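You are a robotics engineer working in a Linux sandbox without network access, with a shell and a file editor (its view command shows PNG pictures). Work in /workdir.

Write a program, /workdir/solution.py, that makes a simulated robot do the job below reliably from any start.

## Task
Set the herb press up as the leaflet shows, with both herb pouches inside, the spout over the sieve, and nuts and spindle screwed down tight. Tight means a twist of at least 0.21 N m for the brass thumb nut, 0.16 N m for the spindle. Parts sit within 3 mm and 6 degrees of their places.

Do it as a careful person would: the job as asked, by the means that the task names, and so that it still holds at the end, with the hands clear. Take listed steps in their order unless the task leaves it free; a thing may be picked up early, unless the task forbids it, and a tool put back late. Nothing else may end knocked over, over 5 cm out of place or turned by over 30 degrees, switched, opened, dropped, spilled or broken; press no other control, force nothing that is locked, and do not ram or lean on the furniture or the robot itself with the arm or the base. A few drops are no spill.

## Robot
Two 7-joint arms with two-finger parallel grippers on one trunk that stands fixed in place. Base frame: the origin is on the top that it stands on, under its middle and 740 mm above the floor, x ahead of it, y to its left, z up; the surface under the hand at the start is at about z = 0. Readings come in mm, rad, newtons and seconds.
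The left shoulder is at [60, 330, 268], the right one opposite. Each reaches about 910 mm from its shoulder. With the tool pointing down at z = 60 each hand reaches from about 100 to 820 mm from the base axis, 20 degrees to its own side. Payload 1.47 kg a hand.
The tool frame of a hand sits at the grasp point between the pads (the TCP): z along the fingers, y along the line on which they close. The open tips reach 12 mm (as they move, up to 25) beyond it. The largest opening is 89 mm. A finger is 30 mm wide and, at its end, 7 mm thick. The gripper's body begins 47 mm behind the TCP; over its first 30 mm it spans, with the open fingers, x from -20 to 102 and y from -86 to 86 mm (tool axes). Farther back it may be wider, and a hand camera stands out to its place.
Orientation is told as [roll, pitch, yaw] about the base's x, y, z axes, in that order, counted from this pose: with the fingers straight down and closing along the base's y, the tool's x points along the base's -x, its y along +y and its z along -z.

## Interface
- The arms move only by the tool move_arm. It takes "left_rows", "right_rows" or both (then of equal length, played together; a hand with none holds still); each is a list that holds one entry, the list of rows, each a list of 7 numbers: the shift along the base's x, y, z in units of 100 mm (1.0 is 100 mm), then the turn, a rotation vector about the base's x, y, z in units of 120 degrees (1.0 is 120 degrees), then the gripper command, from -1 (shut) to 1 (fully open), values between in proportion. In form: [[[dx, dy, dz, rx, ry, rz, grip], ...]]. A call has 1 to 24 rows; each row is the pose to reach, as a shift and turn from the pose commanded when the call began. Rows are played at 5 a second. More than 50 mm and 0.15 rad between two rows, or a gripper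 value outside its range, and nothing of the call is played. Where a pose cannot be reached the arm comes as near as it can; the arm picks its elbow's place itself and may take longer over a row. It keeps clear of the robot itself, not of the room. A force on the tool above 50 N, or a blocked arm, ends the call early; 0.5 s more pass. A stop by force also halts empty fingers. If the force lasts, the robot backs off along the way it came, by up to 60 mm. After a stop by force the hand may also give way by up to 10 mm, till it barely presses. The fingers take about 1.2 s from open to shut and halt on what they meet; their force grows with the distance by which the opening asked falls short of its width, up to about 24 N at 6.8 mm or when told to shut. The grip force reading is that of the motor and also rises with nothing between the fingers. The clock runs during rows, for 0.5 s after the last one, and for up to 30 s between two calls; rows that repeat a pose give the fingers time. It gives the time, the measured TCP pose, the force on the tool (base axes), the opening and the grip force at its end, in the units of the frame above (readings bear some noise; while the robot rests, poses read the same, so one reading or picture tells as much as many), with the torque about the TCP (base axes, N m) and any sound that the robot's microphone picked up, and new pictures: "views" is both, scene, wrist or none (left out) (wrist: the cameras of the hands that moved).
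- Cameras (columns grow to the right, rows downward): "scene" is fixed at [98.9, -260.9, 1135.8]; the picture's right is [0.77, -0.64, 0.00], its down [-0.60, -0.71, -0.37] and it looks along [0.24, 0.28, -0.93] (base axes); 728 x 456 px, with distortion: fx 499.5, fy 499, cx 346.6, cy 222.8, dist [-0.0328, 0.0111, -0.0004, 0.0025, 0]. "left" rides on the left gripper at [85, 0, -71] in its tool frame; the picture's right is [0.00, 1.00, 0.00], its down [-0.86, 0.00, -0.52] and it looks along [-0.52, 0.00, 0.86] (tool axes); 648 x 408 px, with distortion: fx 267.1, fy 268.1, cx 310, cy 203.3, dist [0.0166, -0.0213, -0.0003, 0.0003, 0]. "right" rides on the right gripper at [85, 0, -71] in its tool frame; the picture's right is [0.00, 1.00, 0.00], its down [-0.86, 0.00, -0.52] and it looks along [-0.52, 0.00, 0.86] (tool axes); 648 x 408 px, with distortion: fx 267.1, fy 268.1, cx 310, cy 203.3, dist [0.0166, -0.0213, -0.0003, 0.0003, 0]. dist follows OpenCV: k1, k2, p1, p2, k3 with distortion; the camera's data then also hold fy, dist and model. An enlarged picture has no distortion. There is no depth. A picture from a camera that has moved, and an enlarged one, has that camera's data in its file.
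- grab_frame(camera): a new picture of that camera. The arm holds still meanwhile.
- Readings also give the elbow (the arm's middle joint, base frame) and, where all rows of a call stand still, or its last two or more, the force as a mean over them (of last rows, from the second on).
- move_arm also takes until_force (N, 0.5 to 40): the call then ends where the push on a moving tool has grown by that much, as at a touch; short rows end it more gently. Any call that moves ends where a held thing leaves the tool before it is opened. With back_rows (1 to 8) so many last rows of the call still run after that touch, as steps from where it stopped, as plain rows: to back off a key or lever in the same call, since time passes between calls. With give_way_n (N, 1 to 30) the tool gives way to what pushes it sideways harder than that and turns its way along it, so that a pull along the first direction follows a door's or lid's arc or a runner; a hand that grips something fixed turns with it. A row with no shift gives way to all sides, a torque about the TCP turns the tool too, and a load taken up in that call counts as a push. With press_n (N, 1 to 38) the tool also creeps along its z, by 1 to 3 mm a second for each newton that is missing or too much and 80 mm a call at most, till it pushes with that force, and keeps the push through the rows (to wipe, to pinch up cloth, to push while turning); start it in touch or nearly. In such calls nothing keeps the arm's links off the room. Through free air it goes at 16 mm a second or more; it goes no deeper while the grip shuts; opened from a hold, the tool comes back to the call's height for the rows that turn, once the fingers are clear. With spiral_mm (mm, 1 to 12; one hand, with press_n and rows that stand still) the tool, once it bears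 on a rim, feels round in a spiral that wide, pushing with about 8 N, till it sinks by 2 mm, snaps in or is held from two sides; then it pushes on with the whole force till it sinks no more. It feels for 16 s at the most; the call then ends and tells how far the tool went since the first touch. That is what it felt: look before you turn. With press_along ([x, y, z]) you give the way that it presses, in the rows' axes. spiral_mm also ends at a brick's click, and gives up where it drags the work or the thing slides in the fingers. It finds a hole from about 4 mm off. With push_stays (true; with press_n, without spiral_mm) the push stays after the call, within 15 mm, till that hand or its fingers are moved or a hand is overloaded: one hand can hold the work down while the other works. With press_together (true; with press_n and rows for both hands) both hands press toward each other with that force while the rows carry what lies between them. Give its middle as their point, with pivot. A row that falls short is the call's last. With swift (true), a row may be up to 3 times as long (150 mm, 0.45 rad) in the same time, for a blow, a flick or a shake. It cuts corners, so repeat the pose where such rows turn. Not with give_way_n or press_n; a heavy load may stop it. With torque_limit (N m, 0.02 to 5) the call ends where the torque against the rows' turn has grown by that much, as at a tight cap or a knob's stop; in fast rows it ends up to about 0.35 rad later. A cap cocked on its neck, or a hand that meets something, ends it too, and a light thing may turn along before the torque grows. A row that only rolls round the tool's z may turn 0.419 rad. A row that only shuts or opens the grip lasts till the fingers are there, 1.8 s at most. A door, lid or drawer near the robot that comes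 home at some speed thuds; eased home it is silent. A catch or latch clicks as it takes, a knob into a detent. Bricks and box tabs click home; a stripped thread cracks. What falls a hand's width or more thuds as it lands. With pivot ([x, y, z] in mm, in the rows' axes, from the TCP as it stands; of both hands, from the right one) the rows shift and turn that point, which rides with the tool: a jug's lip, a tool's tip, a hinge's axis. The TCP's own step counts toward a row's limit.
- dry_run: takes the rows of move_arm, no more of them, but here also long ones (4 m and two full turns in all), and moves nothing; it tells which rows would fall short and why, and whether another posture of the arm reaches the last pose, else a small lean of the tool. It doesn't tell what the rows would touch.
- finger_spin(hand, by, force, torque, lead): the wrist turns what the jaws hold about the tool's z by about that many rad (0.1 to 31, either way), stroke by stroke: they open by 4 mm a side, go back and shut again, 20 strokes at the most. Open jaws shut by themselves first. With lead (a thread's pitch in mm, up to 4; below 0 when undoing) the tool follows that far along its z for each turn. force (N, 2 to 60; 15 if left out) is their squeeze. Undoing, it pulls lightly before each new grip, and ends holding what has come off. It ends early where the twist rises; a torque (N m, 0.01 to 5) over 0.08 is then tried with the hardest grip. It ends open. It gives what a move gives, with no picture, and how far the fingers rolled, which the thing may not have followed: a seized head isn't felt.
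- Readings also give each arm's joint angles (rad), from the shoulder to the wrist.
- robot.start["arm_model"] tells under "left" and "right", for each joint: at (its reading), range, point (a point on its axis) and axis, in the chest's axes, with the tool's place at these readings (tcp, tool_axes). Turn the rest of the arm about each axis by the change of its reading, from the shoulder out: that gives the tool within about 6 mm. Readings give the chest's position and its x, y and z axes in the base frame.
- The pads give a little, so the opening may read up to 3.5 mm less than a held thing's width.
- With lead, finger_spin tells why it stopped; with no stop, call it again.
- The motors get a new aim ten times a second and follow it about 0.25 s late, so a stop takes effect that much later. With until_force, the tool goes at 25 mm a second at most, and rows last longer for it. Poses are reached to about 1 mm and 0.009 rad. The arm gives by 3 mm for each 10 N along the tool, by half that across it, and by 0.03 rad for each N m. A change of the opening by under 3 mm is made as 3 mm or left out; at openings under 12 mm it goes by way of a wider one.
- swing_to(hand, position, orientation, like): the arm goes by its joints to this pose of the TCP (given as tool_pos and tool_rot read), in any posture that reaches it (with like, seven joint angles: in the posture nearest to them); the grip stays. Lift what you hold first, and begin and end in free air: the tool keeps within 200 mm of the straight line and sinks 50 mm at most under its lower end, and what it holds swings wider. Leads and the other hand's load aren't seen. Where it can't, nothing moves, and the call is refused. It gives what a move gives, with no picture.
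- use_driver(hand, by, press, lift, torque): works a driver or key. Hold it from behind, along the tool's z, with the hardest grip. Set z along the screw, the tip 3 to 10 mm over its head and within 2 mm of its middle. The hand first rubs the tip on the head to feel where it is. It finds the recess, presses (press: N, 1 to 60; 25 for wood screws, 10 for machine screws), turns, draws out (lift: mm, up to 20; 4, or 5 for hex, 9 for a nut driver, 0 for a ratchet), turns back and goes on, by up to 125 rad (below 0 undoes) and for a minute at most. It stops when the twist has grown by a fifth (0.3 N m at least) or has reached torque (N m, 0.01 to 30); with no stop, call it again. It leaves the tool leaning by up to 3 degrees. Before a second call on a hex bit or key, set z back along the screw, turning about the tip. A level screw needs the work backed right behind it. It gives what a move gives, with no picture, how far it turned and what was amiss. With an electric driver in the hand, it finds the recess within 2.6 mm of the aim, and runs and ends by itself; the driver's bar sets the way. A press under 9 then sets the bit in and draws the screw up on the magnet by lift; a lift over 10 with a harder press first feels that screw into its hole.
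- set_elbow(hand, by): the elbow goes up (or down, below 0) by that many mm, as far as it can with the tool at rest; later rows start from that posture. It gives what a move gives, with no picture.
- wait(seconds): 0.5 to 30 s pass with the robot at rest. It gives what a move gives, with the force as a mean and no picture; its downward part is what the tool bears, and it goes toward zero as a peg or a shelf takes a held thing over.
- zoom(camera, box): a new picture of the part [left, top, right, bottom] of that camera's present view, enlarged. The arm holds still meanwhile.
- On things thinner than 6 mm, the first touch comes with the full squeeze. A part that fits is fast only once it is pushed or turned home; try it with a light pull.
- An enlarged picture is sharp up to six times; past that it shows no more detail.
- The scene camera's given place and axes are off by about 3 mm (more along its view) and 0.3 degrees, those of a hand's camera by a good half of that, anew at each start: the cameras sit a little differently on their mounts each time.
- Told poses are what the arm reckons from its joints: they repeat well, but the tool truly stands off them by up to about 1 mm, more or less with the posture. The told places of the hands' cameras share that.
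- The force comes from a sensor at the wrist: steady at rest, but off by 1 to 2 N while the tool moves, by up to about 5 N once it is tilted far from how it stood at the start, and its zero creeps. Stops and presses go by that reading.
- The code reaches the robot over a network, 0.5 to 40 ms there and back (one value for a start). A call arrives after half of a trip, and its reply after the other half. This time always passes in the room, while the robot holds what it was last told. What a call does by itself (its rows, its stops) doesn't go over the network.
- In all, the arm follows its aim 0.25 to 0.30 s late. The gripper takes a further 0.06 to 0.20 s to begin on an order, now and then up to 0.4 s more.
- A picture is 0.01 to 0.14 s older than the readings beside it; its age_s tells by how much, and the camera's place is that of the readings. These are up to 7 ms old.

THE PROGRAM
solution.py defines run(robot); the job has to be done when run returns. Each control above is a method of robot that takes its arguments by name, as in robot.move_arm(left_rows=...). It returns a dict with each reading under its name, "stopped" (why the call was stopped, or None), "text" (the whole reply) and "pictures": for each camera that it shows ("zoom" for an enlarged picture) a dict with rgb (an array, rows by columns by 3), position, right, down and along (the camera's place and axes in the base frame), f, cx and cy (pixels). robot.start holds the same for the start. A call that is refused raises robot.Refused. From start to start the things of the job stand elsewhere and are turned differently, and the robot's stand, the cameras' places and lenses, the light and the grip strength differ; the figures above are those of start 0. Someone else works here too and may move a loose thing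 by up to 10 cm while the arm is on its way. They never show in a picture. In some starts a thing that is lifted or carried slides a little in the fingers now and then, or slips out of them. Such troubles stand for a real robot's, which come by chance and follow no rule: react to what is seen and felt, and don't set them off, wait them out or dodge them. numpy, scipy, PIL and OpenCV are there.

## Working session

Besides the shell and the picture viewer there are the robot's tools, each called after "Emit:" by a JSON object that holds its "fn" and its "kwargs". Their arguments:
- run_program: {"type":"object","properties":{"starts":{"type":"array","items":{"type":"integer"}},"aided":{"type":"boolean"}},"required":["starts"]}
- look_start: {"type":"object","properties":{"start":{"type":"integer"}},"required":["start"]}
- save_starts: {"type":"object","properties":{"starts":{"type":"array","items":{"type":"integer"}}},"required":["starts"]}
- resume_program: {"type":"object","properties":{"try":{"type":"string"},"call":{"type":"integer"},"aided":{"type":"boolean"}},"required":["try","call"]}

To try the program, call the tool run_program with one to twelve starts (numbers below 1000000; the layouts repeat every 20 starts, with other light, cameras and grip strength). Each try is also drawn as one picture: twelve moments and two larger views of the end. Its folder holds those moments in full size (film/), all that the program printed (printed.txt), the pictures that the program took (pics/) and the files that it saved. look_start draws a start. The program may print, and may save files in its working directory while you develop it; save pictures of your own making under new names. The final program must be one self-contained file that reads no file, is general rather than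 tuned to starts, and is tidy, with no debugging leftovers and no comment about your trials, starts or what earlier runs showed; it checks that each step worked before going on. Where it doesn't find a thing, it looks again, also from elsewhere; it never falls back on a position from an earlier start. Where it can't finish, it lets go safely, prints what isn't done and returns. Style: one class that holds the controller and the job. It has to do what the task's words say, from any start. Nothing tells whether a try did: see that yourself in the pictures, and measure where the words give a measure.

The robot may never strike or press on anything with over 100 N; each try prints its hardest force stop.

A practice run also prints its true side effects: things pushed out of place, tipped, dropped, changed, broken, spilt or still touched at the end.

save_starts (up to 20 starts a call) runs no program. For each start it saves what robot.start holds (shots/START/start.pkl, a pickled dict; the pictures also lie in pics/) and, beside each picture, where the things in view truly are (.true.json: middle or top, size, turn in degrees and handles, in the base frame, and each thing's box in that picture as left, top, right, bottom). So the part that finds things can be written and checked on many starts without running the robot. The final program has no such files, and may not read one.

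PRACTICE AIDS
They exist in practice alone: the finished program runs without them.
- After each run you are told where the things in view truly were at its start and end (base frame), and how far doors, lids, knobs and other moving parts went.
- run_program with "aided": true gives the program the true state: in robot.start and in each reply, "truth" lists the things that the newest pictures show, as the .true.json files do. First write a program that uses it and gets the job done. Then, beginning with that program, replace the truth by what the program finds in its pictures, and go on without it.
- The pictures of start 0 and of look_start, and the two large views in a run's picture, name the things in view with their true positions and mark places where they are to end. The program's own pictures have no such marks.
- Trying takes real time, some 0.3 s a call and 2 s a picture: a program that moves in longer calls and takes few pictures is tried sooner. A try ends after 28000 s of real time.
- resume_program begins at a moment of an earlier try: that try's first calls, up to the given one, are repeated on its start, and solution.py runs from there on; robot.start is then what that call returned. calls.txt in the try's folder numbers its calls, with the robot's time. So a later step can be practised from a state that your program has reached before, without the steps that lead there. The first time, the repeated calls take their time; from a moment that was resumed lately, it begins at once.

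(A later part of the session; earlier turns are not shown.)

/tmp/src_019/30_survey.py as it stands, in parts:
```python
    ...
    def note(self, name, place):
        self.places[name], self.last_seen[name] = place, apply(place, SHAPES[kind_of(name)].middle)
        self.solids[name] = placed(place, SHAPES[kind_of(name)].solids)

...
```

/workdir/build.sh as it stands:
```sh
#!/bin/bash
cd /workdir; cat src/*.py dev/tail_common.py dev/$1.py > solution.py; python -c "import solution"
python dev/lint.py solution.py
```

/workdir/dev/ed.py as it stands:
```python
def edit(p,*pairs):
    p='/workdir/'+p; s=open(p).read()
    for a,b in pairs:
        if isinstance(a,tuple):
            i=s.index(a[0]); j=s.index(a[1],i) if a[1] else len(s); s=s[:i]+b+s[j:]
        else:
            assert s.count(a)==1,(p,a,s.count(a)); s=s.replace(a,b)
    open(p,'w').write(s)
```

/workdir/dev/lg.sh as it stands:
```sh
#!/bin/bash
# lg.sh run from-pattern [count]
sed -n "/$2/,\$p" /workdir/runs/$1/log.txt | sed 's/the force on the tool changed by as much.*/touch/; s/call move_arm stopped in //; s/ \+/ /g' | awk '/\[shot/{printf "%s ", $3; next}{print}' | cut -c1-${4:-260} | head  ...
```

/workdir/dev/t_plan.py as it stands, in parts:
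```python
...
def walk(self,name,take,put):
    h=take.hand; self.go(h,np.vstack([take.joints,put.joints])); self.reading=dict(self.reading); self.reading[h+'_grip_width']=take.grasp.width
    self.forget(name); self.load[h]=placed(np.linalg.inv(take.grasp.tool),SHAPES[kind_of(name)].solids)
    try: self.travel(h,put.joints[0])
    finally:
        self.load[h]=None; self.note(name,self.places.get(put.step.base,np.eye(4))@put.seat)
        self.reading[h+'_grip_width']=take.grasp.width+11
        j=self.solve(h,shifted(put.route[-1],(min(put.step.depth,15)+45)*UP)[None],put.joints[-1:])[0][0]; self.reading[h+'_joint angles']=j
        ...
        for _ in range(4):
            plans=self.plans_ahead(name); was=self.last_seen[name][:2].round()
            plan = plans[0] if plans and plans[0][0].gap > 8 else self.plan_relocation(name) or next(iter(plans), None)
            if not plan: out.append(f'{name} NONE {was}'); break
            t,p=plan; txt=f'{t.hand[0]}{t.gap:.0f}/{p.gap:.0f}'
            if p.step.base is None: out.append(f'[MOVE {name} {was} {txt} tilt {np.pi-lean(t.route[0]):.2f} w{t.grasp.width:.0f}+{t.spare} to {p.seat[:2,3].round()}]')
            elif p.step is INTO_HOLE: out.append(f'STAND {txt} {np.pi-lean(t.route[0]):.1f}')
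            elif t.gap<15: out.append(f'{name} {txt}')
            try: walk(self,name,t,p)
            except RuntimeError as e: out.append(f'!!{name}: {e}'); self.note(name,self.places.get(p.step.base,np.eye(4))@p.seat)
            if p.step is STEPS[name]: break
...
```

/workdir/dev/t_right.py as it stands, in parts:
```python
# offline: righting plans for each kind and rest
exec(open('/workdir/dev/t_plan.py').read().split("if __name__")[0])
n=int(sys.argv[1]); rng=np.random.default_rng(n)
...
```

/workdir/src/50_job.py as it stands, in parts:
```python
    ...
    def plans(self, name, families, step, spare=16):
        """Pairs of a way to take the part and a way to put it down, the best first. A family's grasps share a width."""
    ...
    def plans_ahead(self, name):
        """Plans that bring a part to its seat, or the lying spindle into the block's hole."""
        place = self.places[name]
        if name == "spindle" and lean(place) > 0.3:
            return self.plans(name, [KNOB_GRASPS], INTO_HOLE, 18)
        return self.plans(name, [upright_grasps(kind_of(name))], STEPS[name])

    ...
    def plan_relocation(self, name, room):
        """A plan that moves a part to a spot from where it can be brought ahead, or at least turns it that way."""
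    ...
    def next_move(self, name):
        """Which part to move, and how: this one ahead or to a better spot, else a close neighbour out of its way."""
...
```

```bash
cd /workdir && python - <<'E'
exec(open('/workdir/dev/ed.py').read())
edit('dev/t_plan.py',
("""            plans=self.plans_ahead(name); was=self.last_seen[name][:2].round()
            plan = plans[0] if plans and plans[0][0].gap > 8 else self.plan_relocation(name) or next(iter(plans), None)
            if not plan: out.append(f'{name} NONE {was}'); break
            t,p=plan; txt=f'{t.hand[0]}{t.gap:.0f}/{p.gap:.0f}'
            if p.step.base is None: out.append(f'[MOVE {name} {was}""","""            was=self.last_seen[name][:2].round()
            try: part,t,p=self.next_move(name)
            except RuntimeError: out.append(f'{name} NONE {was}'); break
            txt=f'{t.hand[0]}{t.gap:.0f}/{p.gap:.0f}'
            if p.step.base is None: out.append(f'[MOVE {part} for {name} {was}"""),
("""            try: walk(self,name,t,p)
            except RuntimeError as e: out.append(f'!!{name}: {e}'); self.note(name,""","""            try: walk(self,part,t,p)
            except RuntimeError as e: out.append(f'!!{name}: {e}'); self.note(part,"""))
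E
cat dev/both.sh; ./build.sh t_job; (time dev/both.sh dev/t_plan.py "0 1 2 3 4 5 6 7 8 9" "10 11 12 13 14 15 16 17 18 19") 2>&1 | cut -c1-330
```

```text
#!/bin/bash
# both.sh script "args a" "args b"
cd /workdir; export OMP_NUM_THREADS=1 OPENBLAS_NUM_THREADS=1
timeout 560 python dev/$1 $2 > /tmp/a.txt 2>&1 &
timeout 560 python dev/$1 $3 > /tmp/b.txt 2>&1; wait; cat /tmp/a.txt /tmp/b.txt
python3.13: can't open file '/workdir/dev/dev/t_plan.py': [Errno 2] No such file or directory
python3.13: can't open file '/workdir/dev/dev/t_plan.py': [Errno 2] No such file or directory

real	0m0.022s
user	0m0.024s
sys	0m0.013s
```

```bash
cd /workdir && (time dev/both.sh t_plan.py "0 1 2 3 4 5 6 7 8 9" "10 11 12 13 14 15 16 17 18 19") 2>&1 | cut -c1-330
```

```text
0 21 s 125 swings [MOVE beaker for beaker [112. 159.] r22/45 tilt 0.50 w44+16 to [230. 110.]] [MOVE sieve for sieve [225. 249.] r35/38 tilt 0.50 w47+16 to [250. 150.]] [MOVE plunger for plunger [  89. -164.] l22/48 tilt 0.50 w22+16 to [510. 130.]] [MOVE spindle for spindle [471. -46.] l21/33 tilt 0.52 w11+16 to [549. 150.]] STAN
1 22 s 128 swings [MOVE beaker for beaker [159. 146.] r34/23 tilt 0.30 w44+16 to [430. 200.]] [MOVE plunger for plunger [ 155. -201.] r38/42 tilt 0.50 w22+16 to [510. 120.]] [MOVE spindle for spindle [ 276. -116.] l26/60 tilt 0.00 w50+16 to [510.  61.]] STAND l37/30 0.8
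2 16 s 121 swings [MOVE disc for disc [119. 213.] l28/31 tilt 0.50 w49+16 to [310. 170.]] [MOVE spindle for spindle [ 464. -476.] r20/43 tilt 0.00 w50+16 to [370.  71.]] STAND l37/35 0.8
3 26 s 106 swings [MOVE pan for pan [121. 536.] l54/47 tilt 0.15 w5+16 to [230.  80.]] [MOVE plunger for plunger [206. 373.] l48/47 tilt 0.50 w22+16 to [510. 420.]] STAND l15/36 0.4
4 12 s 107 swings [MOVE pouch 2 for pouch 2 [179. 209.] l30/36 tilt 0.50 w46+16 to [390. 150.]] STAND r42/27 0.6
5 14 s 110 swings pan r11/6 [MOVE pouch 2 for pouch 2 [196. 306.] l36/36 tilt 0.50 w46+16 to [410. 250.]] [MOVE crossbar for crossbar [ 256. -296.] l27/36 tilt 0.30 w28+16 to [ 270. -270.]] STAND r35/26 0.6
6 14 s 109 swings [MOVE disc for disc [114. 172.] l31/31 tilt 0.50 w49+16 to [270. 170.]] STAND l23/35 0.8
7 15 s 125 swings [MOVE sieve for sieve [238. 287.] l32/29 tilt 0.50 w47+16 to [290. 250.]] [MOVE plunger for plunger [ 177. -324.] r22/22 tilt 0.70 w22+16 to [290. 170.]] STAND l37/35 0.8
8 18 s 136 swings [MOVE sieve for sieve [125. 175.] r22/25 tilt 0.50 w47+16 to [250.  45.]] [MOVE disc for disc [268. 304.] r29/47 tilt 0.30 w49+16 to [270. 185.]] STAND r21/24 0.8
9 23 s 117 swings [MOVE beaker for beaker [123.  49.] l29/60 tilt 0.30 w44+16 to [470. 295.]] [MOVE disc for disc [ 93. 155.] l23/31 tilt 0.50 w49+16 to [350. 275.]] [MOVE plunger for plunger [101. -36.] l11/61 tilt 0.30 w22+16 to [390. 195.]] [MOVE crossbar for crossbar [ 233. -240.] l20/45 tilt 0.30 w28+16 to [410. 195.]] STAN
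10 25 s 131 swings [MOVE sieve for sieve [123. 201.] l38/37 tilt 0.50 w47+16 to [430. 295.]] [MOVE disc for disc [275. 359.] l49/47 tilt 0.30 w49+16 to [270. 195.]] [MOVE plunger for plunger [ 207. -234.] r48/34 tilt 0.50 w22+16 to [ 250. -225.]] [MOVE crossbar for crossbar [142.  21.] r15/28 tilt 0.70 w28+16 to [370. 215.]] [MO
11 23 s 132 swings [MOVE sieve for sieve [115.  -1.] l14/38 tilt 0.50 w47+16 to [470. 105.]] [MOVE disc for disc [234. 235.] r24/47 tilt 0.30 w49+16 to [250. 185.]] pouch 1 r14/35 [MOVE plunger for plunger [ 129. -216.] r28/48 tilt 0.50 w22+16 to [470. -75.]] [MOVE crossbar for crossbar [ 232. -315.] r35/35 tilt 0.70 w28+16 to [
12 11 s 107 swings beaker l11/13 [MOVE disc for disc [123. 148.] r20/33 tilt 0.30 w49+16 to [310. 150.]] nut 2 r13/17
13 19 s 119 swings [MOVE sieve for sieve [ 77. 153.] l24/31 tilt 0.50 w47+16 to [490.  80.]] [MOVE disc for disc [186. 443.] l31/31 tilt 0.50 w49+16 to [310. 240.]] [MOVE plunger for plunger [165. 165.] l51/57 tilt 0.30 w22+16 to [370. 240.]] STAND r17/37 0.8
14 11 s 100 swings [MOVE beaker for beaker [255. 230.] r25/29 tilt 0.15 w44+16 to [470. 110.]] STAND r13/24 0.8
15 24 s 132 swings [MOVE disc for disc [248. 286.] r21/44 tilt 0.30 w49+16 to [510. 245.]] [MOVE plunger for plunger [ 172. -178.] r36/47 tilt 0.30 w22+16 to [330. 105.]] [MOVE crossbar for crossbar [ 233. -422.] r31/31 tilt 0.50 w28+16 to [410. 105.]] nut 1 r12/17 [MOVE spindle for spindle [ 382. -267.] r24/40 tilt 0.00 w11+16 
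16 14 s 113 swings [MOVE sieve for sieve [201. 214.] l34/38 tilt 0.50 w47+16 to [230. 150.]] plunger l15/35 [MOVE spindle for spindle [ 475. -408.] r13/65 tilt 0.30 w15+16 to [250. 209.]] STAND r37/32 0.8
17 16 s 127 swings [MOVE sieve for sieve [117. 209.] l24/25 tilt 0.70 w47+16 to [230.  85.]] [MOVE plunger for plunger [ 177. -414.] r39/48 tilt 0.50 w22+16 to [510. -95.]] [MOVE spindle for spindle [ 441. -474.] r16/52 tilt 0.00 w50+16 to [311. 105.]] STAND r37/24 0.8
18 12 s 111 swings [MOVE disc for disc [117. -14.] r18/25 tilt 0.50 w49+16 to [270. 150.]] nut 1 r14/17 STAND r12/37 0.8
19 15 s 114 swings sieve r13/18 pouch 2 ? [MOVE plunger for plunger [ 186. -323.] r28/48 tilt 0.50 w22+16 to [410. 105.]] [MOVE crossbar for crossbar [ 351. -390.] r11/47 tilt 0.15 w28+16 to [510.   5.]] [MOVE spindle for spindle [ 396. -436.] r6/59 tilt 0.00 w50+16 to [454.  41.]] STAND r19/18 0.4

real	3m2.182s
user	5m41.070s
sys	0m8.455s
```

```bash
cd /workdir && grep -c '!!\|NONE' /tmp/a.txt /tmp/b.txt; cat dev/ev_survey.py; ls runs
```

```text
/tmp/a.txt:0
/tmp/b.txt:0
import sys,time,pickle,glob
sys.path.insert(0,'/workdir/dev'); sys.path.insert(0,'/workdir')
from solution import *
from data import *
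class R: pass
for n,D in surveys():
    if len(sys.argv)>1 and str(n) not in sys.argv[1].split(','): continue
    r=R(); r.start=pickle.load(open(f'/workdir/runs/007_start{n}/start.pkl','rb'))
    self=HerbPress(r); log={}
    self.trace=lambda *a: log.__setitem__(a[1],a[-1])
    S=[]
    for d in D:
        s=make_shot(d['pic'],np.eye(4)); s.screens=placed(d['tool'],hand_solids(89)[:-2]); s.hand=d['hand']; S.append(s)
    t0=time.time()
    m=self.find(S[2:4],['frame']); F=self.places['frame']
    self.solids["room"]=placed(F,ROOM)
    self.find_fixture(S,'leaflet'); self.find_fixture(S,'block'); t1=time.time()
    m+=self.find(S,list(STEPS))
    T=truth(n); f=[t for t in T if t['kind']=='frame'][0]['c']; T.append(dict(kind='block',c=f+[89.5,-290,0]))
    out=[]
    for name,P in self.places.items():
        k=kind_of(name); c=apply(P,[96 if k=='leaflet' else 0,0,44 if k=='spindle' else 0])
        e=min(np.linalg.norm(c[:2]-t['c'][:2]) for t in T if t['kind']==k)
        out.append(f"{name[:4]} {log[name]:.2f}/{e:.0f}"+('!!' if e>7 else ''))
    print(n,'missing',m,round(t1-t0),round(time.time()-t0),' '.join(out),flush=True)
    pickle.dump(self.places,open(f'/workdir/dev/places{n}.pkl','wb'))
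    if len(sys.argv)>2:
        exec(open('/workdir/dev/vz.py').read())
        for s,d in zip(S,D): s.rgb=d['pic']['rgb']
        sheet([draw(s,[(SHAPES[kind_of(k)],P) for k,P in self.places.items()]) for s in S[:4]],2,w=900)
002_start5
003_start5
004_start19
005_start1
006_start0
006_start11
006_start12
006_start16
006_start3
006_start8
007_start0
007_start1
007_start11
007_start12
007_start16
007_start17
007_start2
007_start3
007_start4
007_start6
007_start8
007_start9
008_start0
009_start0
009_start1
009_start12
009_start6
010_start12
010_start14
010_start4
010_start6
011_start12
011_start14
011_start4
011_start6
012_start12
012_start14
012_start4
012_start6
013_start14
014_start14
015_start12
015_start14
015_start4
015_start6
016_start12
016_start14
016_start4
016_start6
017_start0
017_start10
017_start16
017_start17
017_start19
017_start3
018_start16
019_start0
019_start1
019_start10
019_start11
019_start13
019_start16
019_start17
019_start2
019_start5
019_start7
019_start8
019_start9
```

```bash
cd /workdir && (time dev/both.sh ev_survey.py "0,1,2,3,4,6" "8,9,11,12,16,17") 2>&1 | cut -c1-300
```

```text
0 missing [] 2 24 fram 0.83/2 leaf 0.92/0 bloc 0.77/1 beak 0.93/2 cros 0.92/0 disc 0.89/3 pouc 0.87/3 nut  0.84/1 plun 0.83/3 pouc 0.83/2 siev 0.83/2 nut  0.82/0 spin 0.75/3 slee 0.73/4 pan 0.69/2
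1 missing [] 2 23 fram 0.80/2 leaf 0.92/1 bloc 0.83/1 disc 0.89/2 cros 0.88/1 beak 0.88/2 plun 0.86/1 pouc 0.85/4 nut  0.85/1 nut  0.84/1 pouc 0.83/2 spin 0.81/4 siev 0.75/2 slee 0.75/2 pan 0.68/4
2 missing [] 2 22 fram 0.80/0 leaf 0.76/3 bloc 0.78/2 plun 0.94/2 beak 0.94/1 disc 0.88/2 cros 0.85/3 nut  0.84/2 nut  0.83/2 pouc 0.82/1 pouc 0.82/3 spin 0.81/4 siev 0.78/1 slee 0.66/1 pan 0.57/1
3 missing [] 2 21 fram 0.74/3 leaf 0.93/2 bloc 0.76/2 beak 0.91/1 cros 0.90/2 spin 0.84/1 plun 0.84/2 siev 0.83/2 pouc 0.82/2 pouc 0.81/1 nut  0.81/2 nut  0.80/2 disc 0.78/1 slee 0.76/2 pan 0.75/2
4 missing [] 2 22 fram 0.81/2 leaf 0.92/1 bloc 0.76/2 cros 0.91/2 beak 0.88/3 plun 0.86/2 pouc 0.85/3 pouc 0.83/4 nut  0.81/2 nut  0.79/2 disc 0.78/3 siev 0.78/4 pan 0.73/3 spin 0.67/4 slee 0.61/3
6 missing [] 2 25 fram 0.78/3 leaf 0.91/2 bloc 0.74/2 slee 0.91/3 beak 0.91/1 plun 0.87/3 pouc 0.87/1 disc 0.86/3 cros 0.85/3 pouc 0.81/1 spin 0.78/6 nut  0.77/3 nut  0.77/2 pan 0.75/1 siev 0.73/4
8 missing [] 3 25 fram 0.86/0 leaf 0.85/3 bloc 0.81/4 beak 0.94/1 cros 0.89/2 disc 0.89/1 plun 0.88/2 spin 0.87/1 pouc 0.86/2 nut  0.85/1 pouc 0.85/1 nut  0.85/1 pan 0.82/2 slee 0.78/2 siev 0.74/1
9 missing [] 1 20 fram 0.71/1 leaf 0.86/2 bloc 0.84/4 beak 0.89/4 nut  0.87/2 disc 0.86/1 pouc 0.83/5 plun 0.83/4 nut  0.83/2 cros 0.83/4 slee 0.82/4 pouc 0.81/4 pan 0.78/4 siev 0.76/3 spin 0.67/0
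11 missing [] 1 24 fram 0.77/2 leaf 0.88/2 bloc 0.79/3 beak 0.90/2 disc 0.88/2 plun 0.86/2 pouc 0.84/2 cros 0.83/2 nut  0.82/2 nut  0.82/3 pouc 0.79/3 spin 0.79/3 pan 0.78/2 slee 0.77/2 siev 0.77/2
12 missing [] 2 22 fram 0.81/2 leaf 0.90/1 bloc 0.63/1 cros 0.93/2 plun 0.92/2 disc 0.88/2 pouc 0.88/2 beak 0.87/3 pouc 0.84/2 nut  0.83/1 nut  0.80/2 spin 0.77/2 siev 0.75/3 pan 0.74/2 slee 0.72/2
16 missing [] 2 24 fram 0.80/1 leaf 0.91/3 bloc 0.77/1 plun 0.92/2 cros 0.91/2 beak 0.90/2 pouc 0.86/2 nut  0.85/2 disc 0.85/2 pouc 0.85/3 nut  0.83/2 pan 0.77/3 siev 0.74/1 slee 0.68/3 spin 0.64/14!!
17 missing [] 2 23 fram 0.85/3 leaf 0.92/3 bloc 0.80/2 beak 0.91/1 disc 0.87/3 cros 0.85/3 nut  0.85/2 pouc 0.85/4 pouc 0.84/3 nut  0.84/2 plun 0.81/2 spin 0.79/2 siev 0.78/6 pan 0.72/1 slee 0.72/0

real	2m21.676s
user	4m34.345s
sys	0m3.655s
```

Emit:
{"fn": "run_program", "kwargs": {"starts": [1,23,24,26,32,34,35,38,39,30,36,37], "aided": true}}

```text
start 1: the program ran to its end; ended at 1073 s after 587 calls; force stops 0; side effects: none; picture: runs/020_start1/film.png
truly, at the start (base frame, mm): white beaker middle [159.0, 146.0, 18.0], turned -92.0 degrees; red sieve middle [301.0, 346.0, 11.0], turned 172.0 degrees; drip pan middle [294.0, 218.0, 12.0], turned -80.0 degrees; drain disc middle [553.0, 293.0, 5.0], turned 156.0 degrees; perforated sleeve middle [527.0, 143.0, 31.0], turned 39.0 degrees; herb pouch middle [495.0, 40.0, 10.0], turned -134.0 degrees; herb pouch middle [417.0, 297.0, 10.0], turned 33.0 degrees; white plunger middle [155.0, -201.0, 18.0], turned -110.0 degrees; green crossbar middle [342.0, -181.0, 8.0], turned 88.0 degrees; brass thumb nut middle [436.0, -145.0, 38.0], turned 90.0 degrees; brass thumb nut middle [436.0, -195.0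, 38.0], turned 90.0 degrees; spindle middle [249.0, -138.0, 23.0], turned 129.0 degrees; press leaflet middle [587.0, -268.0, 133.0], turned -88.0 degrees; press frame middle [319.0, 40.0, 95.0], turned -90.0 degrees
truly, at the end (base frame, mm): white beaker middle [267.0, 40.0, 33.0], turned 88.0 degrees; red sieve middle [268.0, 40.0, 52.0], turned 112.0 degrees; drip pan middle [329.0, 40.0, 78.0], turned -90.0 degrees; drain disc middle [346.0, 40.0, 74.0], turned 159.0 degrees; perforated sleeve middle [345.0, 40.0, 101.0], turned 20.0 degrees; herb pouch middle [347.0, 39.0, 89.0], turned -116.0 degrees; herb pouch middle [347.0, 41.0, 109.0], turned -2.0 degrees; white plunger middle [346.0, 41.0, 137.0], turned -69.0 degrees; green crossbar middle [346.0, 39.0, 173.0], turned 90.0 degrees; brass thumb nut middle [346.0, 108.0, 189.0], turned 111.0 degrees; brass thumb nut middle [346.0, -28.0, 189.0], turned -171.0 degrees; spindle middle [346.0, 39.0, 200.0], turned -160.0 degrees; press leaflet middle [587.0, -268.0, 133.0], turned -88.0 degrees; press frame middle [318.0, 40.0, 95.0], turned -90.0 degrees
The herb press is set up and screwed down tight.
real 4458

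start 23: the program ran to its end; ended at 1194 s after 657 calls; force stops 0; side effects: none; picture: runs/020_start23/film.png
truly, at the start (base frame, mm): white beaker middle [192.0, 52.0, 18.0], turned 31.0 degrees; red sieve middle [595.0, 524.0, 11.0], turned -76.0 degrees; drip pan middle [121.0, 536.0, 12.0], turned 141.0 degrees; drain disc middle [351.0, 618.0, 5.0], turned 140.0 degrees; perforated sleeve middle [441.0, 404.0, 31.0], turned 117.0 degrees; herb pouch middle [628.0, 343.0, 10.0], turned -124.0 degrees; herb pouch middle [548.0, 276.0, 10.0], turned 128.0 degrees; white plunger middle [206.0, 373.0, 18.0], turned -174.0 degrees; green crossbar middle [317.0, 6.0, 8.0], turned 67.0 degrees; brass thumb nut middle [486.0, 55.0, 38.0], turned 90.0 degrees; brass thumb nut middle [485.0, -42.0, 38.0], turned 95.0 degrees; spindle middle [473.0, -126.0, 23.0], turned -39.0 degrees; press leaflet middle [637.0, -30.0, 133.0], turned -90.0 degrees; press frame middle [368.0, 240.0, 95.0], turned -90.0 degrees
truly, at the end (base frame, mm): white beaker middle [316.0, 240.0, 33.0], turned -149.0 degrees; red sieve middle [317.0, 240.0, 52.0], turned -176.0 degrees; drip pan middle [379.0, 240.0, 78.0], turned -90.0 degrees; drain disc middle [396.0, 240.0, 74.0], turned 45.0 degrees; perforated sleeve middle [395.0, 240.0, 101.0], turned 77.0 degrees; herb pouch middle [397.0, 241.0, 109.0], turned -149.0 degrees; herb pouch middle [395.0, 242.0, 89.0], turned 131.0 degrees; white plunger middle [395.0, 239.0, 137.0], turned 67.0 degrees; green crossbar middle [396.0, 239.0, 173.0], turned 90.0 degrees; brass thumb nut middle [396.0, 308.0, 189.0], turned 157.0 degrees; brass thumb nut middle [396.0, 172.0, 189.0], turned -152.0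 degrees; spindle middle [396.0, 239.0, 200.0], turned 60.0 degrees; blue header sign middle [491.0, -385.0, 47.0], turned -90.0 degrees; stepped side middle [421.0, -389.0, 76.0], turned 0.0 degrees; stepped side middle [351.0, -389.0, 76.0], turned 0.0 degrees; yellow price strip middle [291.0, -385.0, 22.0], turned -90.0 degrees
disc: it is no longer where it was
nut 1: the right arm was stopped on its way
nut 1: it does not sit right
spindle: it does not show in the fingers
The herb press is set up and screwed down tight.
real 4824

start 24: the program ran to its end; ended at 1176 s after 664 calls; force stops 0; side effects: none; picture: runs/020_start24/film.png
truly, at the start (base frame, mm): white beaker middle [513.0, 263.0, 18.0], turned -100.0 degrees; red sieve middle [425.0, 308.0, 11.0], turned -168.0 degrees; drip pan middle [378.0, 213.0, 12.0], turned -88.0 degrees; drain disc middle [506.0, 160.0, 5.0], turned -51.0 degrees; perforated sleeve middle [648.0, 80.0, 31.0], turned -28.0 degrees; herb pouch middle [176.0, -2.0, 10.0], turned -17.0 degrees; herb pouch middle [179.0, 209.0, 10.0], turned 81.0 degrees; white plunger middle [410.0, -277.0, 18.0], turned 74.0 degrees; green crossbar middle [332.0, -394.0, 8.0], turned -158.0 degrees; brass thumb nut middle [486.0, -245.0, 38.0], turned 90.0 degrees; brass thumb nut middle [486.0, -295.0, 38.0], turned 90.0 degrees; spindle middle [143.0, -238.0, 23.0], turned 94.0 degrees; press frame middle [369.0, -60.0, 95.0], turned -90.0 degrees; press leaflet middle [633.0, -316.0, 133.0], turned -88.0 degrees
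truly, at the end (base frame, mm): white beaker middle [316.0, -59.0, 33.0], turned 79.0 degrees; red sieve middle [316.0, -58.0, 52.0], turned 132.0 degrees; drip pan middle [380.0, -60.0, 78.0], turned -89.0 degrees; drain disc middle [396.0, -60.0, 74.0], turned -72.0 degrees; perforated sleeve middle [396.0, -59.0, 101.0], turned 52.0 degrees; white plunger middle [396.0, -59.0, 137.0], turned 114.0 degrees; green crossbar middle [395.0, -60.0, 173.0], turned -90.0 degrees; brass thumb nut middle [396.0, 8.0, 189.0], turned -166.0 degrees; brass thumb nut middle [396.0, -128.0, 189.0], turned 168.0 degrees; spindle middle [395.0, -60.0, 200.0], turned -60.0 degrees; press leaflet middle [633.0, -316.0, 133.0], turned -88.0 degrees; stepped side middle [421.0, -689.0, 76.0], turned 0.0 degrees; blue header sign middle [491.0, -685.0, 47.0], turned -90.0 degrees; stepped side middle [351.0, -689.0, 76.0], turned 0.0 degrees; press frame middle [369.0, -60.0, 95.0], turned -90.0 degrees
beaker: it does not go into its seat
The herb press is set up and screwed down tight.
real 4956

start 26: the program ran to its end; ended at 982 s after 537 calls; force stops 0; side effects: none; picture: runs/020_start26/film.png
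truly, at the start (base frame, mm): white beaker middle [346.0, 281.0, 18.0], turned -79.0 degrees; red sieve middle [208.0, 30.0, 11.0], turned -28.0 degrees; drip pan middle [335.0, 126.0, 12.0], turned 101.0 degrees; drain disc middle [114.0, 172.0, 5.0], turned 49.0 degrees; perforated sleeve middle [346.0, -221.0, 31.0], turned 95.0 degrees; herb pouch middle [422.0, 289.0, 10.0], turned -87.0 degrees; herb pouch middle [510.0, 159.0, 10.0], turned 177.0 degrees; white plunger middle [192.0, -119.0, 18.0], turned 156.0 degrees; green crossbar middle [304.0, -319.0, 8.0], turned -172.0 degrees; brass thumb nut middle [486.0, -245.0, 38.0], turned 90.0 degrees; brass thumb nut middle [485.0, -295.0, 38.0], turned 97.0 degrees; spindle middle [503.0, -8.0, 23.0], turned 162.0 degrees; press frame middle [369.0, -60.0, 95.0], turned -90.0 degrees; press leaflet middle [637.0, -353.0, 133.0], turned -91.0 degrees
truly, at the end (base frame, mm): white beaker middle [317.0, -60.0, 33.0], turned 81.0 degrees; red sieve middle [318.0, -59.0, 52.0], turned 12.0 degrees; drip pan middle [380.0, -59.0, 78.0], turned -90.0 degrees; perforated sleeve middle [395.0, -59.0, 101.0], turned 115.0 degrees; herb pouch middle [397.0, -61.0, 89.0], turned -122.0 degrees; herb pouch middle [395.0, -58.0, 109.0], turned 138.0 degrees; white plunger middle [396.0, -59.0, 137.0], turned 157.0 degrees; green crossbar middle [396.0, -60.0, 173.0], turned -89.0 degrees; brass thumb nut middle [396.0, -128.0, 189.0], turned 55.0 degrees; brass thumb nut middle [396.0, 8.0, 189.0], turned -24.0 degrees; spindle middle [396.0, -60.0, 200.0], turned -180.0 degrees; press frame middle [369.0, -60.0, 95.0], turned -90.0 degrees; press leaflet middle [637.0, -353.0, 133.0], turned -91.0 degrees
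pan: it is no longer where it was
The herb press is set up and screwed down tight.
real 4131

start 32: the program ran to its end; ended at 879 s after 490 calls; force stops 0; side effects: none; picture: runs/020_start32/film.png
truly, at the start (base frame, mm): white beaker middle [674.0, 48.0, 18.0], turned 86.0 degrees; red sieve middle [272.0, 204.0, 11.0], turned -32.0 degrees; drip pan middle [395.0, 99.0, 12.0], turned -83.0 degrees; drain disc middle [123.0, 148.0, 5.0], turned 127.0 degrees; perforated sleeve middle [524.0, 27.0, 31.0], turned 142.0 degrees; herb pouch middle [353.0, 275.0, 10.0], turned -149.0 degrees; herb pouch middle [612.0, 245.0, 10.0], turned 29.0 degrees; white plunger middle [284.0, -223.0, 18.0], turned -113.0 degrees; green crossbar middle [350.0, -317.0, 8.0], turned 17.0 degrees; brass thumb nut middle [486.0, -245.0, 38.0], turned 90.0 degrees; brass thumb nut middle [486.0, -295.0, 38.0], turned 90.0 degrees; spindle middle [486.0, -350.0, 48.0], turned 90.0 degrees; press frame middle [369.0, -60.0, 95.0], turned -90.0 degrees; press leaflet middle [648.0, -320.0, 133.0], turned -91.0 degrees
truly, at the end (base frame, mm): white beaker middle [318.0, -60.0, 33.0], turned 46.0 degrees; red sieve middle [317.0, -60.0, 52.0], turned -12.0 degrees; drip pan middle [379.0, -60.0, 78.0], turned -91.0 degrees; perforated sleeve middle [396.0, -60.0, 101.0], turned 162.0 degrees; herb pouch middle [397.0, -59.0, 89.0], turned 172.0 degrees; herb pouch middle [397.0, -59.0, 109.0], turned -12.0 degrees; white plunger middle [396.0, -61.0, 137.0], turned -93.0 degrees; green crossbar middle [396.0, -60.0, 173.0], turned 89.0 degrees; brass thumb nut middle [396.0, 8.0, 189.0], turned -104.0 degrees; brass thumb nut middle [396.0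, -128.0, 189.0], turned -116.0 degrees; spindle middle [396.0, -60.0, 200.0], turned 59.0 degrees; press frame middle [368.0, -60.0, 95.0], turned -90.0 degrees; press leaflet middle [648.0, -320.0, 133.0], turned -91.0 degrees
The herb press is set up and screwed down tight.
real 3844

start 34: the program ran to its end; ended at 890 s after 489 calls; force stops 0; side effects: none; picture: runs/020_start34/film.png
truly, at the start (base frame, mm): white beaker middle [255.0, 230.0, 18.0], turned -109.0 degrees; red sieve middle [164.0, -18.0, 11.0], turned 168.0 degrees; drip pan middle [362.0, 171.0, 12.0], turned -10.0 degrees; drain disc middle [486.0, 253.0, 5.0], turned 63.0 degrees; perforated sleeve middle [583.0, -33.0, 31.0], turned -24.0 degrees; herb pouch middle [563.0, 127.0, 10.0], turned -142.0 degrees; herb pouch middle [515.0, 342.0, 10.0], turned -99.0 degrees; white plunger middle [286.0, -255.0, 18.0], turned -1.0 degrees; green crossbar middle [400.0, -320.0, 8.0], turned 100.0 degrees; brass thumb nut middle [486.0, -245.0, 38.0], turned 90.0 degrees; brass thumb nut middle [486.0, -295.0, 38.0], turned 90.0 degrees; spindle middle [483.0, -500.0, 23.0], turned -105.0 degrees; press frame middle [369.0, -60.0, 95.0], turned -90.0 degrees; press leaflet middle [643.0, -325.0, 133.0], turned -89.0 degrees
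truly, at the end (base frame, mm): white beaker middle [318.0, -60.0, 33.0], turned 11.0 degrees; red sieve middle [318.0, -60.0, 52.0], turned 128.0 degrees; drip pan middle [380.0, -60.0, 78.0], turned -91.0 degrees; drain disc middle [396.0, -60.0, 74.0], turned 45.0 degrees; perforated sleeve middle [395.0, -61.0, 101.0], turned -44.0 degrees; herb pouch middle [397.0, -62.0, 109.0], turned -163.0 degrees; herb pouch middle [397.0, -61.0, 89.0], turned -136.0 degrees; white plunger middle [396.0, -60.0, 137.0], turned 39.0 degrees; green crossbar middle [397.0, -59.0, 173.0], turned 90.0 degrees; brass thumb nut middle [396.0, 8.0, 189.0], turned -12.0 degrees; brass thumb nut middle [396.0, -128.0, 189.0], turned -176.0 degrees; spindle middle [397.0, -59.0, 200.0], turned -1.0 degrees; press frame middle [368.0, -60.0, 95.0], turned -90.0 degrees; press leaflet middle [643.0, -325.0, 133.0], turned -89.0 degrees
The herb press is set up and screwed down tight.
real 3927

start 35: the program ran to its end; ended at 913 s after 539 calls; force stops 0; side effects: press spindle is still touched; picture: runs/020_start35/film.png
truly, at the start (base frame, mm): white beaker middle [380.0, 74.0, 18.0], turned 63.0 degrees; red sieve middle [577.0, -64.0, 11.0], turned 178.0 degrees; drip pan middle [482.0, 247.0, 12.0], turned 75.0 degrees; drain disc middle [248.0, 286.0, 5.0], turned 83.0 degrees; perforated sleeve middle [502.0, -55.0, 31.0], turned -99.0 degrees; herb pouch middle [449.0, 128.0, 10.0], turned -88.0 degrees; herb pouch middle [275.0, 63.0, 10.0], turned 95.0 degrees; white plunger middle [172.0, -178.0, 18.0], turned -76.0 degrees; green crossbar middle [233.0, -422.0, 8.0], turned 70.0 degrees; brass thumb nut middle [436.0, -295.0, 38.0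], turned 90.0 degrees; brass thumb nut middle [436.0, -345.0, 38.0], turned 90.0 degrees; spindle middle [358.0, -293.0, 23.0], turned 137.0 degrees; press frame middle [319.0, -110.0, 95.0], turned -90.0 degrees; press leaflet middle [599.0, -378.0, 133.0], turned -90.0 degrees
truly, at the end (base frame, mm): white beaker middle [267.0, -111.0, 33.0], turned -157.0 degrees; red sieve middle [267.0, -110.0, 52.0], turned 178.0 degrees; drip pan middle [330.0, -110.0, 78.0], turned -89.0 degrees; drain disc middle [346.0, -110.0, 74.0], turned -15.0 degrees; perforated sleeve middle [345.0, -110.0, 101.0], turned -59.0 degrees; herb pouch middle [345.0, -111.0, 89.0], turned -113.0 degrees; herb pouch middle [345.0, -112.0, 109.0], turned 36.0 degrees; white plunger middle [346.0, -111.0, 137.0], turned 144.0 degrees; green crossbar middle [346.0, -111.0, 173.0], turned 90.0 degrees; brass thumb nut middle [346.0, -178.0, 189.0], turned -43.0 degrees; brass thumb nut middle [346.0, -42.0, 189.0], turned -176.0 degrees; spindle middle [296.0, 91.0, 73.0], turned 127.0 degrees; press frame middle [318.0, -110.0, 95.0], turned -90.0 degrees
pan: the fingers do not get down round it
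pan: it is no longer where it was
spindle: it does not show in the fingers
spindle: it does not show in the fingers
spindle: it does not show in the fingers
spindle: it does not show in the fingers
spindle: it does not show in the fingers
spindle: it does not show in the fingers
spindle: it does not show in the fingers
spindle: it does not show in the fingers
Not done: spindle (it does not show in the fingers)
A part could not be put down: it does not show in the fingers
real 3613

start 38: the program ran to its end; ended at 870 s after 595 calls; force stops 0; side effects: none; picture: runs/020_start38/film.png
truly, at the start (base frame, mm): white beaker middle [190.0, 116.0, 18.0], turned -1.0 degrees; red sieve middle [258.0, 195.0, 11.0], turned -23.0 degrees; drip pan middle [416.0, 163.0, 12.0], turned -96.0 degrees; drain disc middle [117.0, -14.0, 5.0], turned 25.0 degrees; perforated sleeve middle [597.0, -15.0, 31.0], turned -172.0 degrees; herb pouch middle [542.0, 80.0, 10.0], turned 150.0 degrees; herb pouch middle [657.0, 122.0, 10.0], turned 19.0 degrees; white plunger middle [352.0, -398.0, 18.0], turned -85.0 degrees; green crossbar middle [257.0, -239.0, 8.0], turned 21.0 degrees; brass thumb nut middle [486.0, -245.0, 38.0], turned 90.0 degrees; brass thumb nut middle [486.0, -295.0, 38.0], turned 90.0 degrees; spindle middle [423.0, -301.0, 23.0], turned -62.0 degrees; press frame middle [369.0, -60.0, 95.0], turned -90.0 degrees; press leaflet middle [621.0, -331.0, 133.0], turned -88.0 degrees
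truly, at the end (base frame, mm): white beaker middle [318.0, -60.0, 33.0], turned 178.0 degrees; red sieve middle [317.0, -60.0, 52.0], turned -43.0 degrees; drip pan middle [381.0, -60.0, 78.0], turned -91.0 degrees; perforated sleeve middle [396.0, -60.0, 101.0], turned 168.0 degrees; herb pouch middle [395.0, -60.0, 89.0], turned 130.0 degrees; herb pouch middle [394.0, -60.0, 109.0], turned 43.0 degrees; white plunger middle [396.0, -59.0, 137.0], turned -65.0 degrees; green crossbar middle [396.0, -59.0, 173.0], turned -90.0 degrees; brass thumb nut middle [516.0, -269.0, 15.0], turned -96.0 degrees; brass thumb nut middle [396.0, -128.0, 189.0], turned -29.0 degrees; spindle middle [423.0, -301.0, 23.0], turned -62.0 degrees; press leaflet middle [622.0, -332.0, 133.0], turned -88.0 degrees; press frame middle [369.0, -60.0, 95.0], turned -90.0 degrees
pouch 2: it is no longer where it was
nut 2: the right arm was stopped on its way
nut 2: the nut 2 was not found
nut 2: the nut 2 was not found
nut 2: the nut 2 was not found
nut 2: the nut 2 was not found
nut 2: the nut 2 was not found
nut 2: the nut 2 was not found
nut 2: the nut 2 was not found
Not done: nut 2, spindle (the nut 2 was not found)
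real 2954

start 39: the program ran to its end; ended at 1037 s after 563 calls; force stops 0; side effects: none; picture: runs/020_start39/film.png
truly, at the start (base frame, mm): white beaker middle [134.0, -110.0, 18.0], turned -121.0 degrees; red sieve middle [253.0, 215.0, 11.0], turned 75.0 degrees; drip pan middle [244.0, 91.0, 12.0], turned -85.0 degrees; drain disc middle [374.0, 249.0, 5.0], turned 151.0 degrees; perforated sleeve middle [408.0, 84.0, 31.0], turned -63.0 degrees; herb pouch middle [517.0, 100.0, 10.0], turned 0.0 degrees; herb pouch middle [100.0, 115.0, 10.0], turned -100.0 degrees; white plunger middle [186.0, -323.0, 18.0], turned -77.0 degrees; green crossbar middle [351.0, -390.0, 8.0], turned -88.0 degrees; brass thumb nut middle [436.0, -295.0, 38.0], turned 90.0 degrees; brass thumb nut middle [436.0, -345.0, 38.0], turned 90.0 degrees; spindle middle [431.0, -435.0, 23.0], turned -88.0 degrees; press frame middle [319.0, -110.0, 95.0], turned -90.0 degrees; press leaflet middle [591.0, -359.0, 133.0], turned -91.0 degrees
truly, at the end (base frame, mm): white beaker middle [267.0, -110.0, 33.0], turned 99.0 degrees; red sieve middle [267.0, -110.0, 52.0], turned 55.0 degrees; drip pan middle [331.0, -110.0, 78.0], turned -90.0 degrees; drain disc middle [347.0, -109.0, 74.0], turned 109.0 degrees; perforated sleeve middle [347.0, -109.0, 101.0], turned -104.0 degrees; herb pouch middle [345.0, -108.0, 89.0], turned -47.0 degrees; white plunger middle [347.0, -110.0, 137.0], turned -158.0 degrees; green crossbar middle [347.0, -110.0, 173.0], turned -90.0 degrees; brass thumb nut middle [346.0, -42.0, 189.0], turned -67.0 degrees; brass thumb nut middle [346.0, -178.0, 189.0], turned 177.0 degrees; spindle middle [347.0, -110.0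, 200.0], turned 60.0 degrees; press leaflet middle [591.0, -359.0, 133.0], turned -91.0 degrees; press frame middle [319.0, -110.0, 95.0], turned -90.0 degrees
The herb press is set up and screwed down tight.
real 4294

start 30: the program ran to its end; ended at 1234 s after 658 calls; force stops 0; side effects: none; picture: runs/020_start30/film.png
truly, at the start (base frame, mm): white beaker middle [427.0, 262.0, 18.0], turned -105.0 degrees; red sieve middle [123.0, 201.0, 11.0], turned -124.0 degrees; drip pan middle [297.0, 194.0, 12.0], turned -71.0 degrees; drain disc middle [275.0, 359.0, 5.0], turned -38.0 degrees; perforated sleeve middle [425.0, 133.0, 31.0], turned -70.0 degrees; herb pouch middle [523.0, 205.0, 10.0], turned -72.0 degrees; herb pouch middle [616.0, 270.0, 10.0], turned -155.0 degrees; white plunger middle [206.0, -234.0, 18.0], turned -119.0 degrees; brass thumb nut middle [436.0, -195.0, 38.0], turned 90.0 degrees; brass thumb nut middle [436.0, -245.0, 38.0], turned 90.0 degrees; spindle middle [288.0, -380.0, 23.0], turned -137.0 degrees; press frame middle [319.0, -10.0, 95.0], turned -90.0 degrees; press leaflet middle [578.0, -250.0, 133.0], turned -93.0 degrees
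truly, at the end (base frame, mm): white beaker middle [267.0, -10.0, 33.0], turned -140.0 degrees; red sieve middle [267.0, -11.0, 52.0], turned 72.0 degrees; drip pan middle [329.0, -10.0, 78.0], turned -90.0 degrees; drain disc middle [345.0, -10.0, 74.0], turned -77.0 degrees; perforated sleeve middle [345.0, -10.0, 101.0], turned -150.0 degrees; herb pouch middle [343.0, -10.0, 89.0], turned -133.0 degrees; herb pouch middle [346.0, -9.0, 109.0], turned -95.0 degrees; white plunger middle [346.0, -10.0, 137.0], turned -174.0 degrees; green crossbar middle [347.0, -9.0, 173.0], turned -90.0 degrees; brass thumb nut middle [346.0, 58.0, 189.0], turned -123.0 degrees; brass thumb nut middle [346.0, -78.0, 189.0], turned 150.0 degrees; spindle middle [347.0, -9.0, 200.0], turned 20.0 degrees; press leaflet middle [577.0, -258.0, 133.0], turned -92.0 degrees; press frame middle [318.0, -10.0, 95.0], turned -90.0 degrees
sieve: it slipped while it was lifted
sieve: the right arm was stopped on its way
pan: the fingers do not get down round it
plunger: it slipped while it was lifted
crossbar: the left arm was stopped on its way
The herb press is set up and screwed down tight.
real 4851

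start 36: the program ran to its end; ended at 1013 s after 529 calls; force stops 0; side effects: none; picture: runs/020_start36/film.png
truly, at the start (base frame, mm): white beaker middle [196.0, 42.0, 18.0], turned -81.0 degrees; red sieve middle [201.0, 214.0, 11.0], turned 144.0 degrees; drip pan middle [359.0, 393.0, 12.0], turned -173.0 degrees; drain disc middle [231.0, -113.0, 5.0], turned 179.0 degrees; perforated sleeve middle [558.0, 257.0, 31.0], turned -90.0 degrees; herb pouch middle [545.0, 33.0, 10.0], turned 38.0 degrees; herb pouch middle [466.0, 116.0, 10.0], turned -18.0 degrees; white plunger middle [263.0, -232.0, 18.0], turned 176.0 degrees; green crossbar middle [401.0, -361.0, 8.0], turned 80.0 degrees; brass thumb nut middle [486.0, -245.0, 38.0], turned 90.0 degrees; brass thumb nut middle [486.0, -295.0, 38.0], turned 90.0 degrees; spindle middle [505.0, -389.0, 19.0], turned -58.0 degrees; press frame middle [369.0, -60.0, 95.0], turned -90.0 degrees; press leaflet middle [637.0, -330.0, 133.0], turned -90.0 degrees
truly, at the end (base frame, mm): white beaker middle [317.0, -60.0, 33.0], turned 59.0 degrees; red sieve middle [318.0, -60.0, 52.0], turned 104.0 degrees; drip pan middle [380.0, -59.0, 78.0], turned -92.0 degrees; perforated sleeve middle [395.0, -60.0, 101.0], turned -154.0 degrees; herb pouch middle [393.0, -61.0, 89.0], turned 37.0 degrees; herb pouch middle [393.0, -61.0, 109.0], turned 4.0 degrees; white plunger middle [396.0, -60.0, 137.0], turned -164.0 degrees; green crossbar middle [396.0, -59.0, 173.0], turned 90.0 degrees; brass thumb nut middle [396.0, -128.0, 189.0], turned 178.0 degrees; brass thumb nut middle [396.0, 8.0, 189.0], turned 31.0 degrees; spindle middle [396.0, -59.0, 200.0], turned 120.0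 degrees; press frame middle [368.0, -60.0, 95.0], turned -90.0 degrees; press leaflet middle [637.0, -330.0, 133.0], turned -90.0 degrees
crossbar: it slipped while it was lifted
The herb press is set up and screwed down tight.
real 4180

start 37: the program ran to its end; ended at 1039 s after 578 calls; force stops 0; side effects: none; picture: runs/020_start37/film.png
truly, at the start (base frame, mm): white beaker middle [377.0, 293.0, 18.0], turned 54.0 degrees; red sieve middle [117.0, 209.0, 11.0], turned 119.0 degrees; drip pan middle [354.0, 120.0, 12.0], turned -25.0 degrees; drain disc middle [510.0, 158.0, 5.0], turned -36.0 degrees; perforated sleeve middle [476.0, 48.0, 31.0], turned 67.0 degrees; herb pouch middle [461.0, -135.0, 10.0], turned -41.0 degrees; herb pouch middle [182.0, -32.0, 10.0], turned -30.0 degrees; white plunger middle [177.0, -414.0, 18.0], turned 22.0 degrees; green crossbar middle [315.0, -382.0, 8.0], turned 96.0 degrees; brass thumb nut middle [436.0, -295.0, 38.0], turned 90.0 degrees; brass thumb nut middle [436.0, -345.0, 38.0], turned 81.0 degrees; spindle middle [420.0, -446.0, 23.0], turned 36.0 degrees; press frame middle [319.0, -110.0, 95.0], turned -90.0 degrees; press leaflet middle [593.0, -417.0, 133.0], turned -89.0 degrees
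truly, at the end (base frame, mm): white beaker middle [267.0, -110.0, 33.0], turned -68.0 degrees; red sieve middle [267.0, -109.0, 52.0], turned 40.0 degrees; drip pan middle [330.0, -110.0, 78.0], turned -91.0 degrees; drain disc middle [346.0, -111.0, 74.0], turned -15.0 degrees; perforated sleeve middle [346.0, -110.0, 101.0], turned 46.0 degrees; herb pouch middle [343.0, -111.0, 109.0], turned 1.0 degrees; herb pouch middle [348.0, -111.0, 89.0], turned 5.0 degrees; white plunger middle [346.0, -110.0, 137.0], turned 162.0 degrees; green crossbar middle [346.0, -109.0, 173.0], turned 90.0 degrees; brass thumb nut middle [346.0, -178.0, 189.0], turned 163.0 degrees; brass thumb nut middle [346.0, -42.0, 189.0], turned -61.0 degrees; spindle middle [346.0, -109.0, 200.0], turned 120.0 degrees; press leaflet middle [593.0, -417.0, 133.0], turned -89.0 degrees; press frame middle [318.0, -110.0, 95.0], turned -90.0 degrees
pan: it is no longer where it was
The herb press is set up and screwed down tight.
real 4516
```

```bash
cd /workdir; dev/lg.sh runs/020_start35 "STEP spindle" 50 200; echo ------; dev/lg.sh runs/020_start38 "STEP nut 2" 45 200; cat dev/multi.py
```

```text
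------
# usage: multi.py run:i,j run:k ... [raw] [cols=3] [w=600]
exec(open('/workdir/dev/vz.py').read())
opt=dict(a.split('=') for a in sys.argv[1:] if '=' in a); ims=[]
for a in sys.argv[1:]:
    if ':' not in a: continue
    run,ids=a.split(':'); K=pickle.load(open(f'/workdir/runs/{run}/kept.pkl','rb'))
    for i in map(int,ids.split(',')):
        d=K[i]; s=shot_of(d,d['mount']); items=[] if 'raw' in sys.argv else d['items']
        sol=lambda but:[x for n,P in list(d['places'].items())+list(d['items']) if n!=but and n not in('leaflet',) for x in placed(P,SHAPES[kind_of(n)].solids)]
        im=draw(s,[(SHAPES[kind_of(n)],P,sol(n)) for n,P in items],2); cv2.putText(im,run[-2:]+':'+str(i),(5,40),0,1.4,(0,255,255),3); ims.append(im)
    del K
sheet(ims,int(opt.get('cols',3)),w=int(opt.get('w',600)))sed: can't read /workdir/runs/runs/020_start35/log.txt: No such file or directory
sed: can't read /workdir/runs/runs/020_start38/log.txt: No such file or directory
```

```bash
cd /workdir && dev/lg.sh 020_start35 "STEP spindle" 50 200; echo ------; dev/lg.sh 020_start38 "STEP nut 2" 45 200
```

```text
852 STEP spindle
852 take spindle right 24 37 None [ 0.12 -0.43 0. 2.81 0.05 0.72 -0.75] [ 0.53 0.23 0. 2.09 -0. 0.82 -0.25]
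75 860 seen [ 328.51 -324.81 23.03] [1.02 1.22 3.66] 1.572 0.65
76 867 seen [ 328.2 -324.5 21.87] [-0.31 0.31 -1.16] 1.557 0.68
871 grip 11.5 28.0 [-0.2 0.4 0. ]
872 lifted 11.5 28.3 [-0.1 0.2 -1. ]
77 880 alternative 0.22 0.32 [ 0.19 -1.37 -24.51]
880 load [-1.29 -1.19 24.78] [-0.24 17.47 -0.74] 0.32
880 ERROR spindle it does not show in the fingers
78 882 alternative 0.25 0.33 [ 7.15 7.17 -20.59]
882 load [-0.38 -2.35 0.45] [ 0.1 0.19 -0.31] 0.25
882 ERROR spindle it does not show in the fingers
79 885 alternative 0.22 0.33 [ -0.16 -0.8 -24.27]
885 load [-3.91 0.23 24.12] [ 0.27 16.83 -0.16] 0.33
885 ERROR spindle it does not show in the fingers
80 890 alternative 0.19 0.31 [ 0.19 4.82 -23.85]
890 load [ 4.48 -1.48 24.11] [-0.11 17.32 -0.37] 0.31
890 ERROR spindle it does not show in the fingers
81 895 alternative 0.25 0.32 [ 4.65 3.82 -23.48]
895 load [-0.13 -1.76 -0.68] [ 0.33 -0.31 -0.92] 0.25
895 ERROR spindle it does not show in the fingers
82 900 alternative 0.24 0.34 [ 6.8 7.41 -15.14]
900 load [ 0.07 -2.56 -0.16] [ 0.6 -0.04 -0.26] 0.24
900 ERROR spindle it does not show in the fingers
83 904 alternative 0.22 0.32 [ 2.02 2. -25.12]
904 load [ 0.17 -2.88 0.72] [0.15 0.05 0.37] 0.22
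904 ERROR spindle it does not show in the fingers
84 908 alternative 0.22 0.33 [ 1.74 1.38 -24.38]
908 load [ 2.21 -3.03 24.22] [ 0.43 16.18 0.46] 0.33
908 ERROR spindle it does not show in the fingers
85 913 alternative 0.2 0.3 [ 6.87 7.45 -14.32]
913 load [ 0.4 -2.91 -0.91] [ 0.23 -0.68 0.21] 0.2
------
591 STEP nut 2
591 take nut 2 right 22 17 frame [-0.25 0.06 0.45 2.35 -0.04 0.74 2.67] [ 0.79 0.01 0. 1.98 0. 1.15 -2.35]
67 599 seen [ 485.85 -245.19 29.86] [ 1.52 0.56 -0.11] 0.0 0.72
68 603 seen [ 485.89 -245.26 29.45] [ 0.04 -0.07 -0.41] 0.0 0.73
604 grip 29.5 22.0 [0.5 0.1 0.2]
606 lifted 29.5 22.4 [ 0.6 -0.3 -0.4]
606 row 4 (right hand): the held thing left the tool; the commanded pose is now the measured one
608 ERROR nut 2 the right arm was stopped on its way
611 let go 10.8 [ 0.8 -0.1 -0.5]
69 70 71 72 73 74 75 76 77 629 found spindle [ 392.43 -318.59 23.01] 92 0.7
78 79 80 81 82 83 84 85 86 648 found spindle [ 390.08 -318.61 23. ] 91 0.69
87 658 ERROR nut 2 the nut 2 was not found
88 89 90 91 92 93 94 95 96 668 found spindle [ 390.9 -317.38 23. ] 92 0.71
97 98 99 100 101 102 103 104 105 683 found spindle [ 391.31 -316.96 23.01] 94 0.72
106 693 ERROR nut 2 the nut 2 was not found
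107 108 109 110 111 112 113 114 115 701 found spindle [ 390.39 -318.18 22.96] 89 0.67
116 117 118 119 120 121 122 123 124 719 found spindle [ 390.1 -318.19 22.99] 91 0.72
125 729 ERROR nut 2 the nut 2 was not found
126 127 128 129 130 131 132 133 134 736 found spindle [ 389.51 -317.79 22.97] 89 0.62
135 136 137 138 139 140 141 142 143 754 found spindle [ 390.55 -318.56 22.97] 88 0.71
144 765 ERROR nut 2 the nut 2 was not found
145 146 147 148 149 150 151 152 153 773 found spindle [ 390.07 -318.83 22.97] 89 0.67
154 155 156 157 158 159 160 161 162 788 found spindle [ 391.54 -319.55 23.01] 92 0.66
163 798 ERROR nut 2 the nut 2 was not found
164 165 166 167 168 169 170 171 172 806 found spindle [ 391.38 -317.67 23.01] 92 0.71
173 174 175 176 177 178 179 180 181 823 found spindle [ 391.65 -316.97 23.02] 92 0.64
182 833 ERROR nut 2 the nut 2 was not found
183 184 185 186 187 188 189 190 191 841 found spindle [ 390.05 -318.1 22.96] 90 0.66
192 193 194 195 196 197 198 199 200 859 found spindle [ 390.79 -319.32 23.03] 92 0.7
201 870 ERROR nut 2 the nut 2 was not found
```

```bash
cd /workdir && python dev/multi.py 020_start35:76,77,78,80 cols=2 w=800 raw && cp dev/a.png dev/b.png && python dev/multi.py 020_start38:68,69,70,71,72,73,74,75,76 raw
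```

```text
(no output)
```

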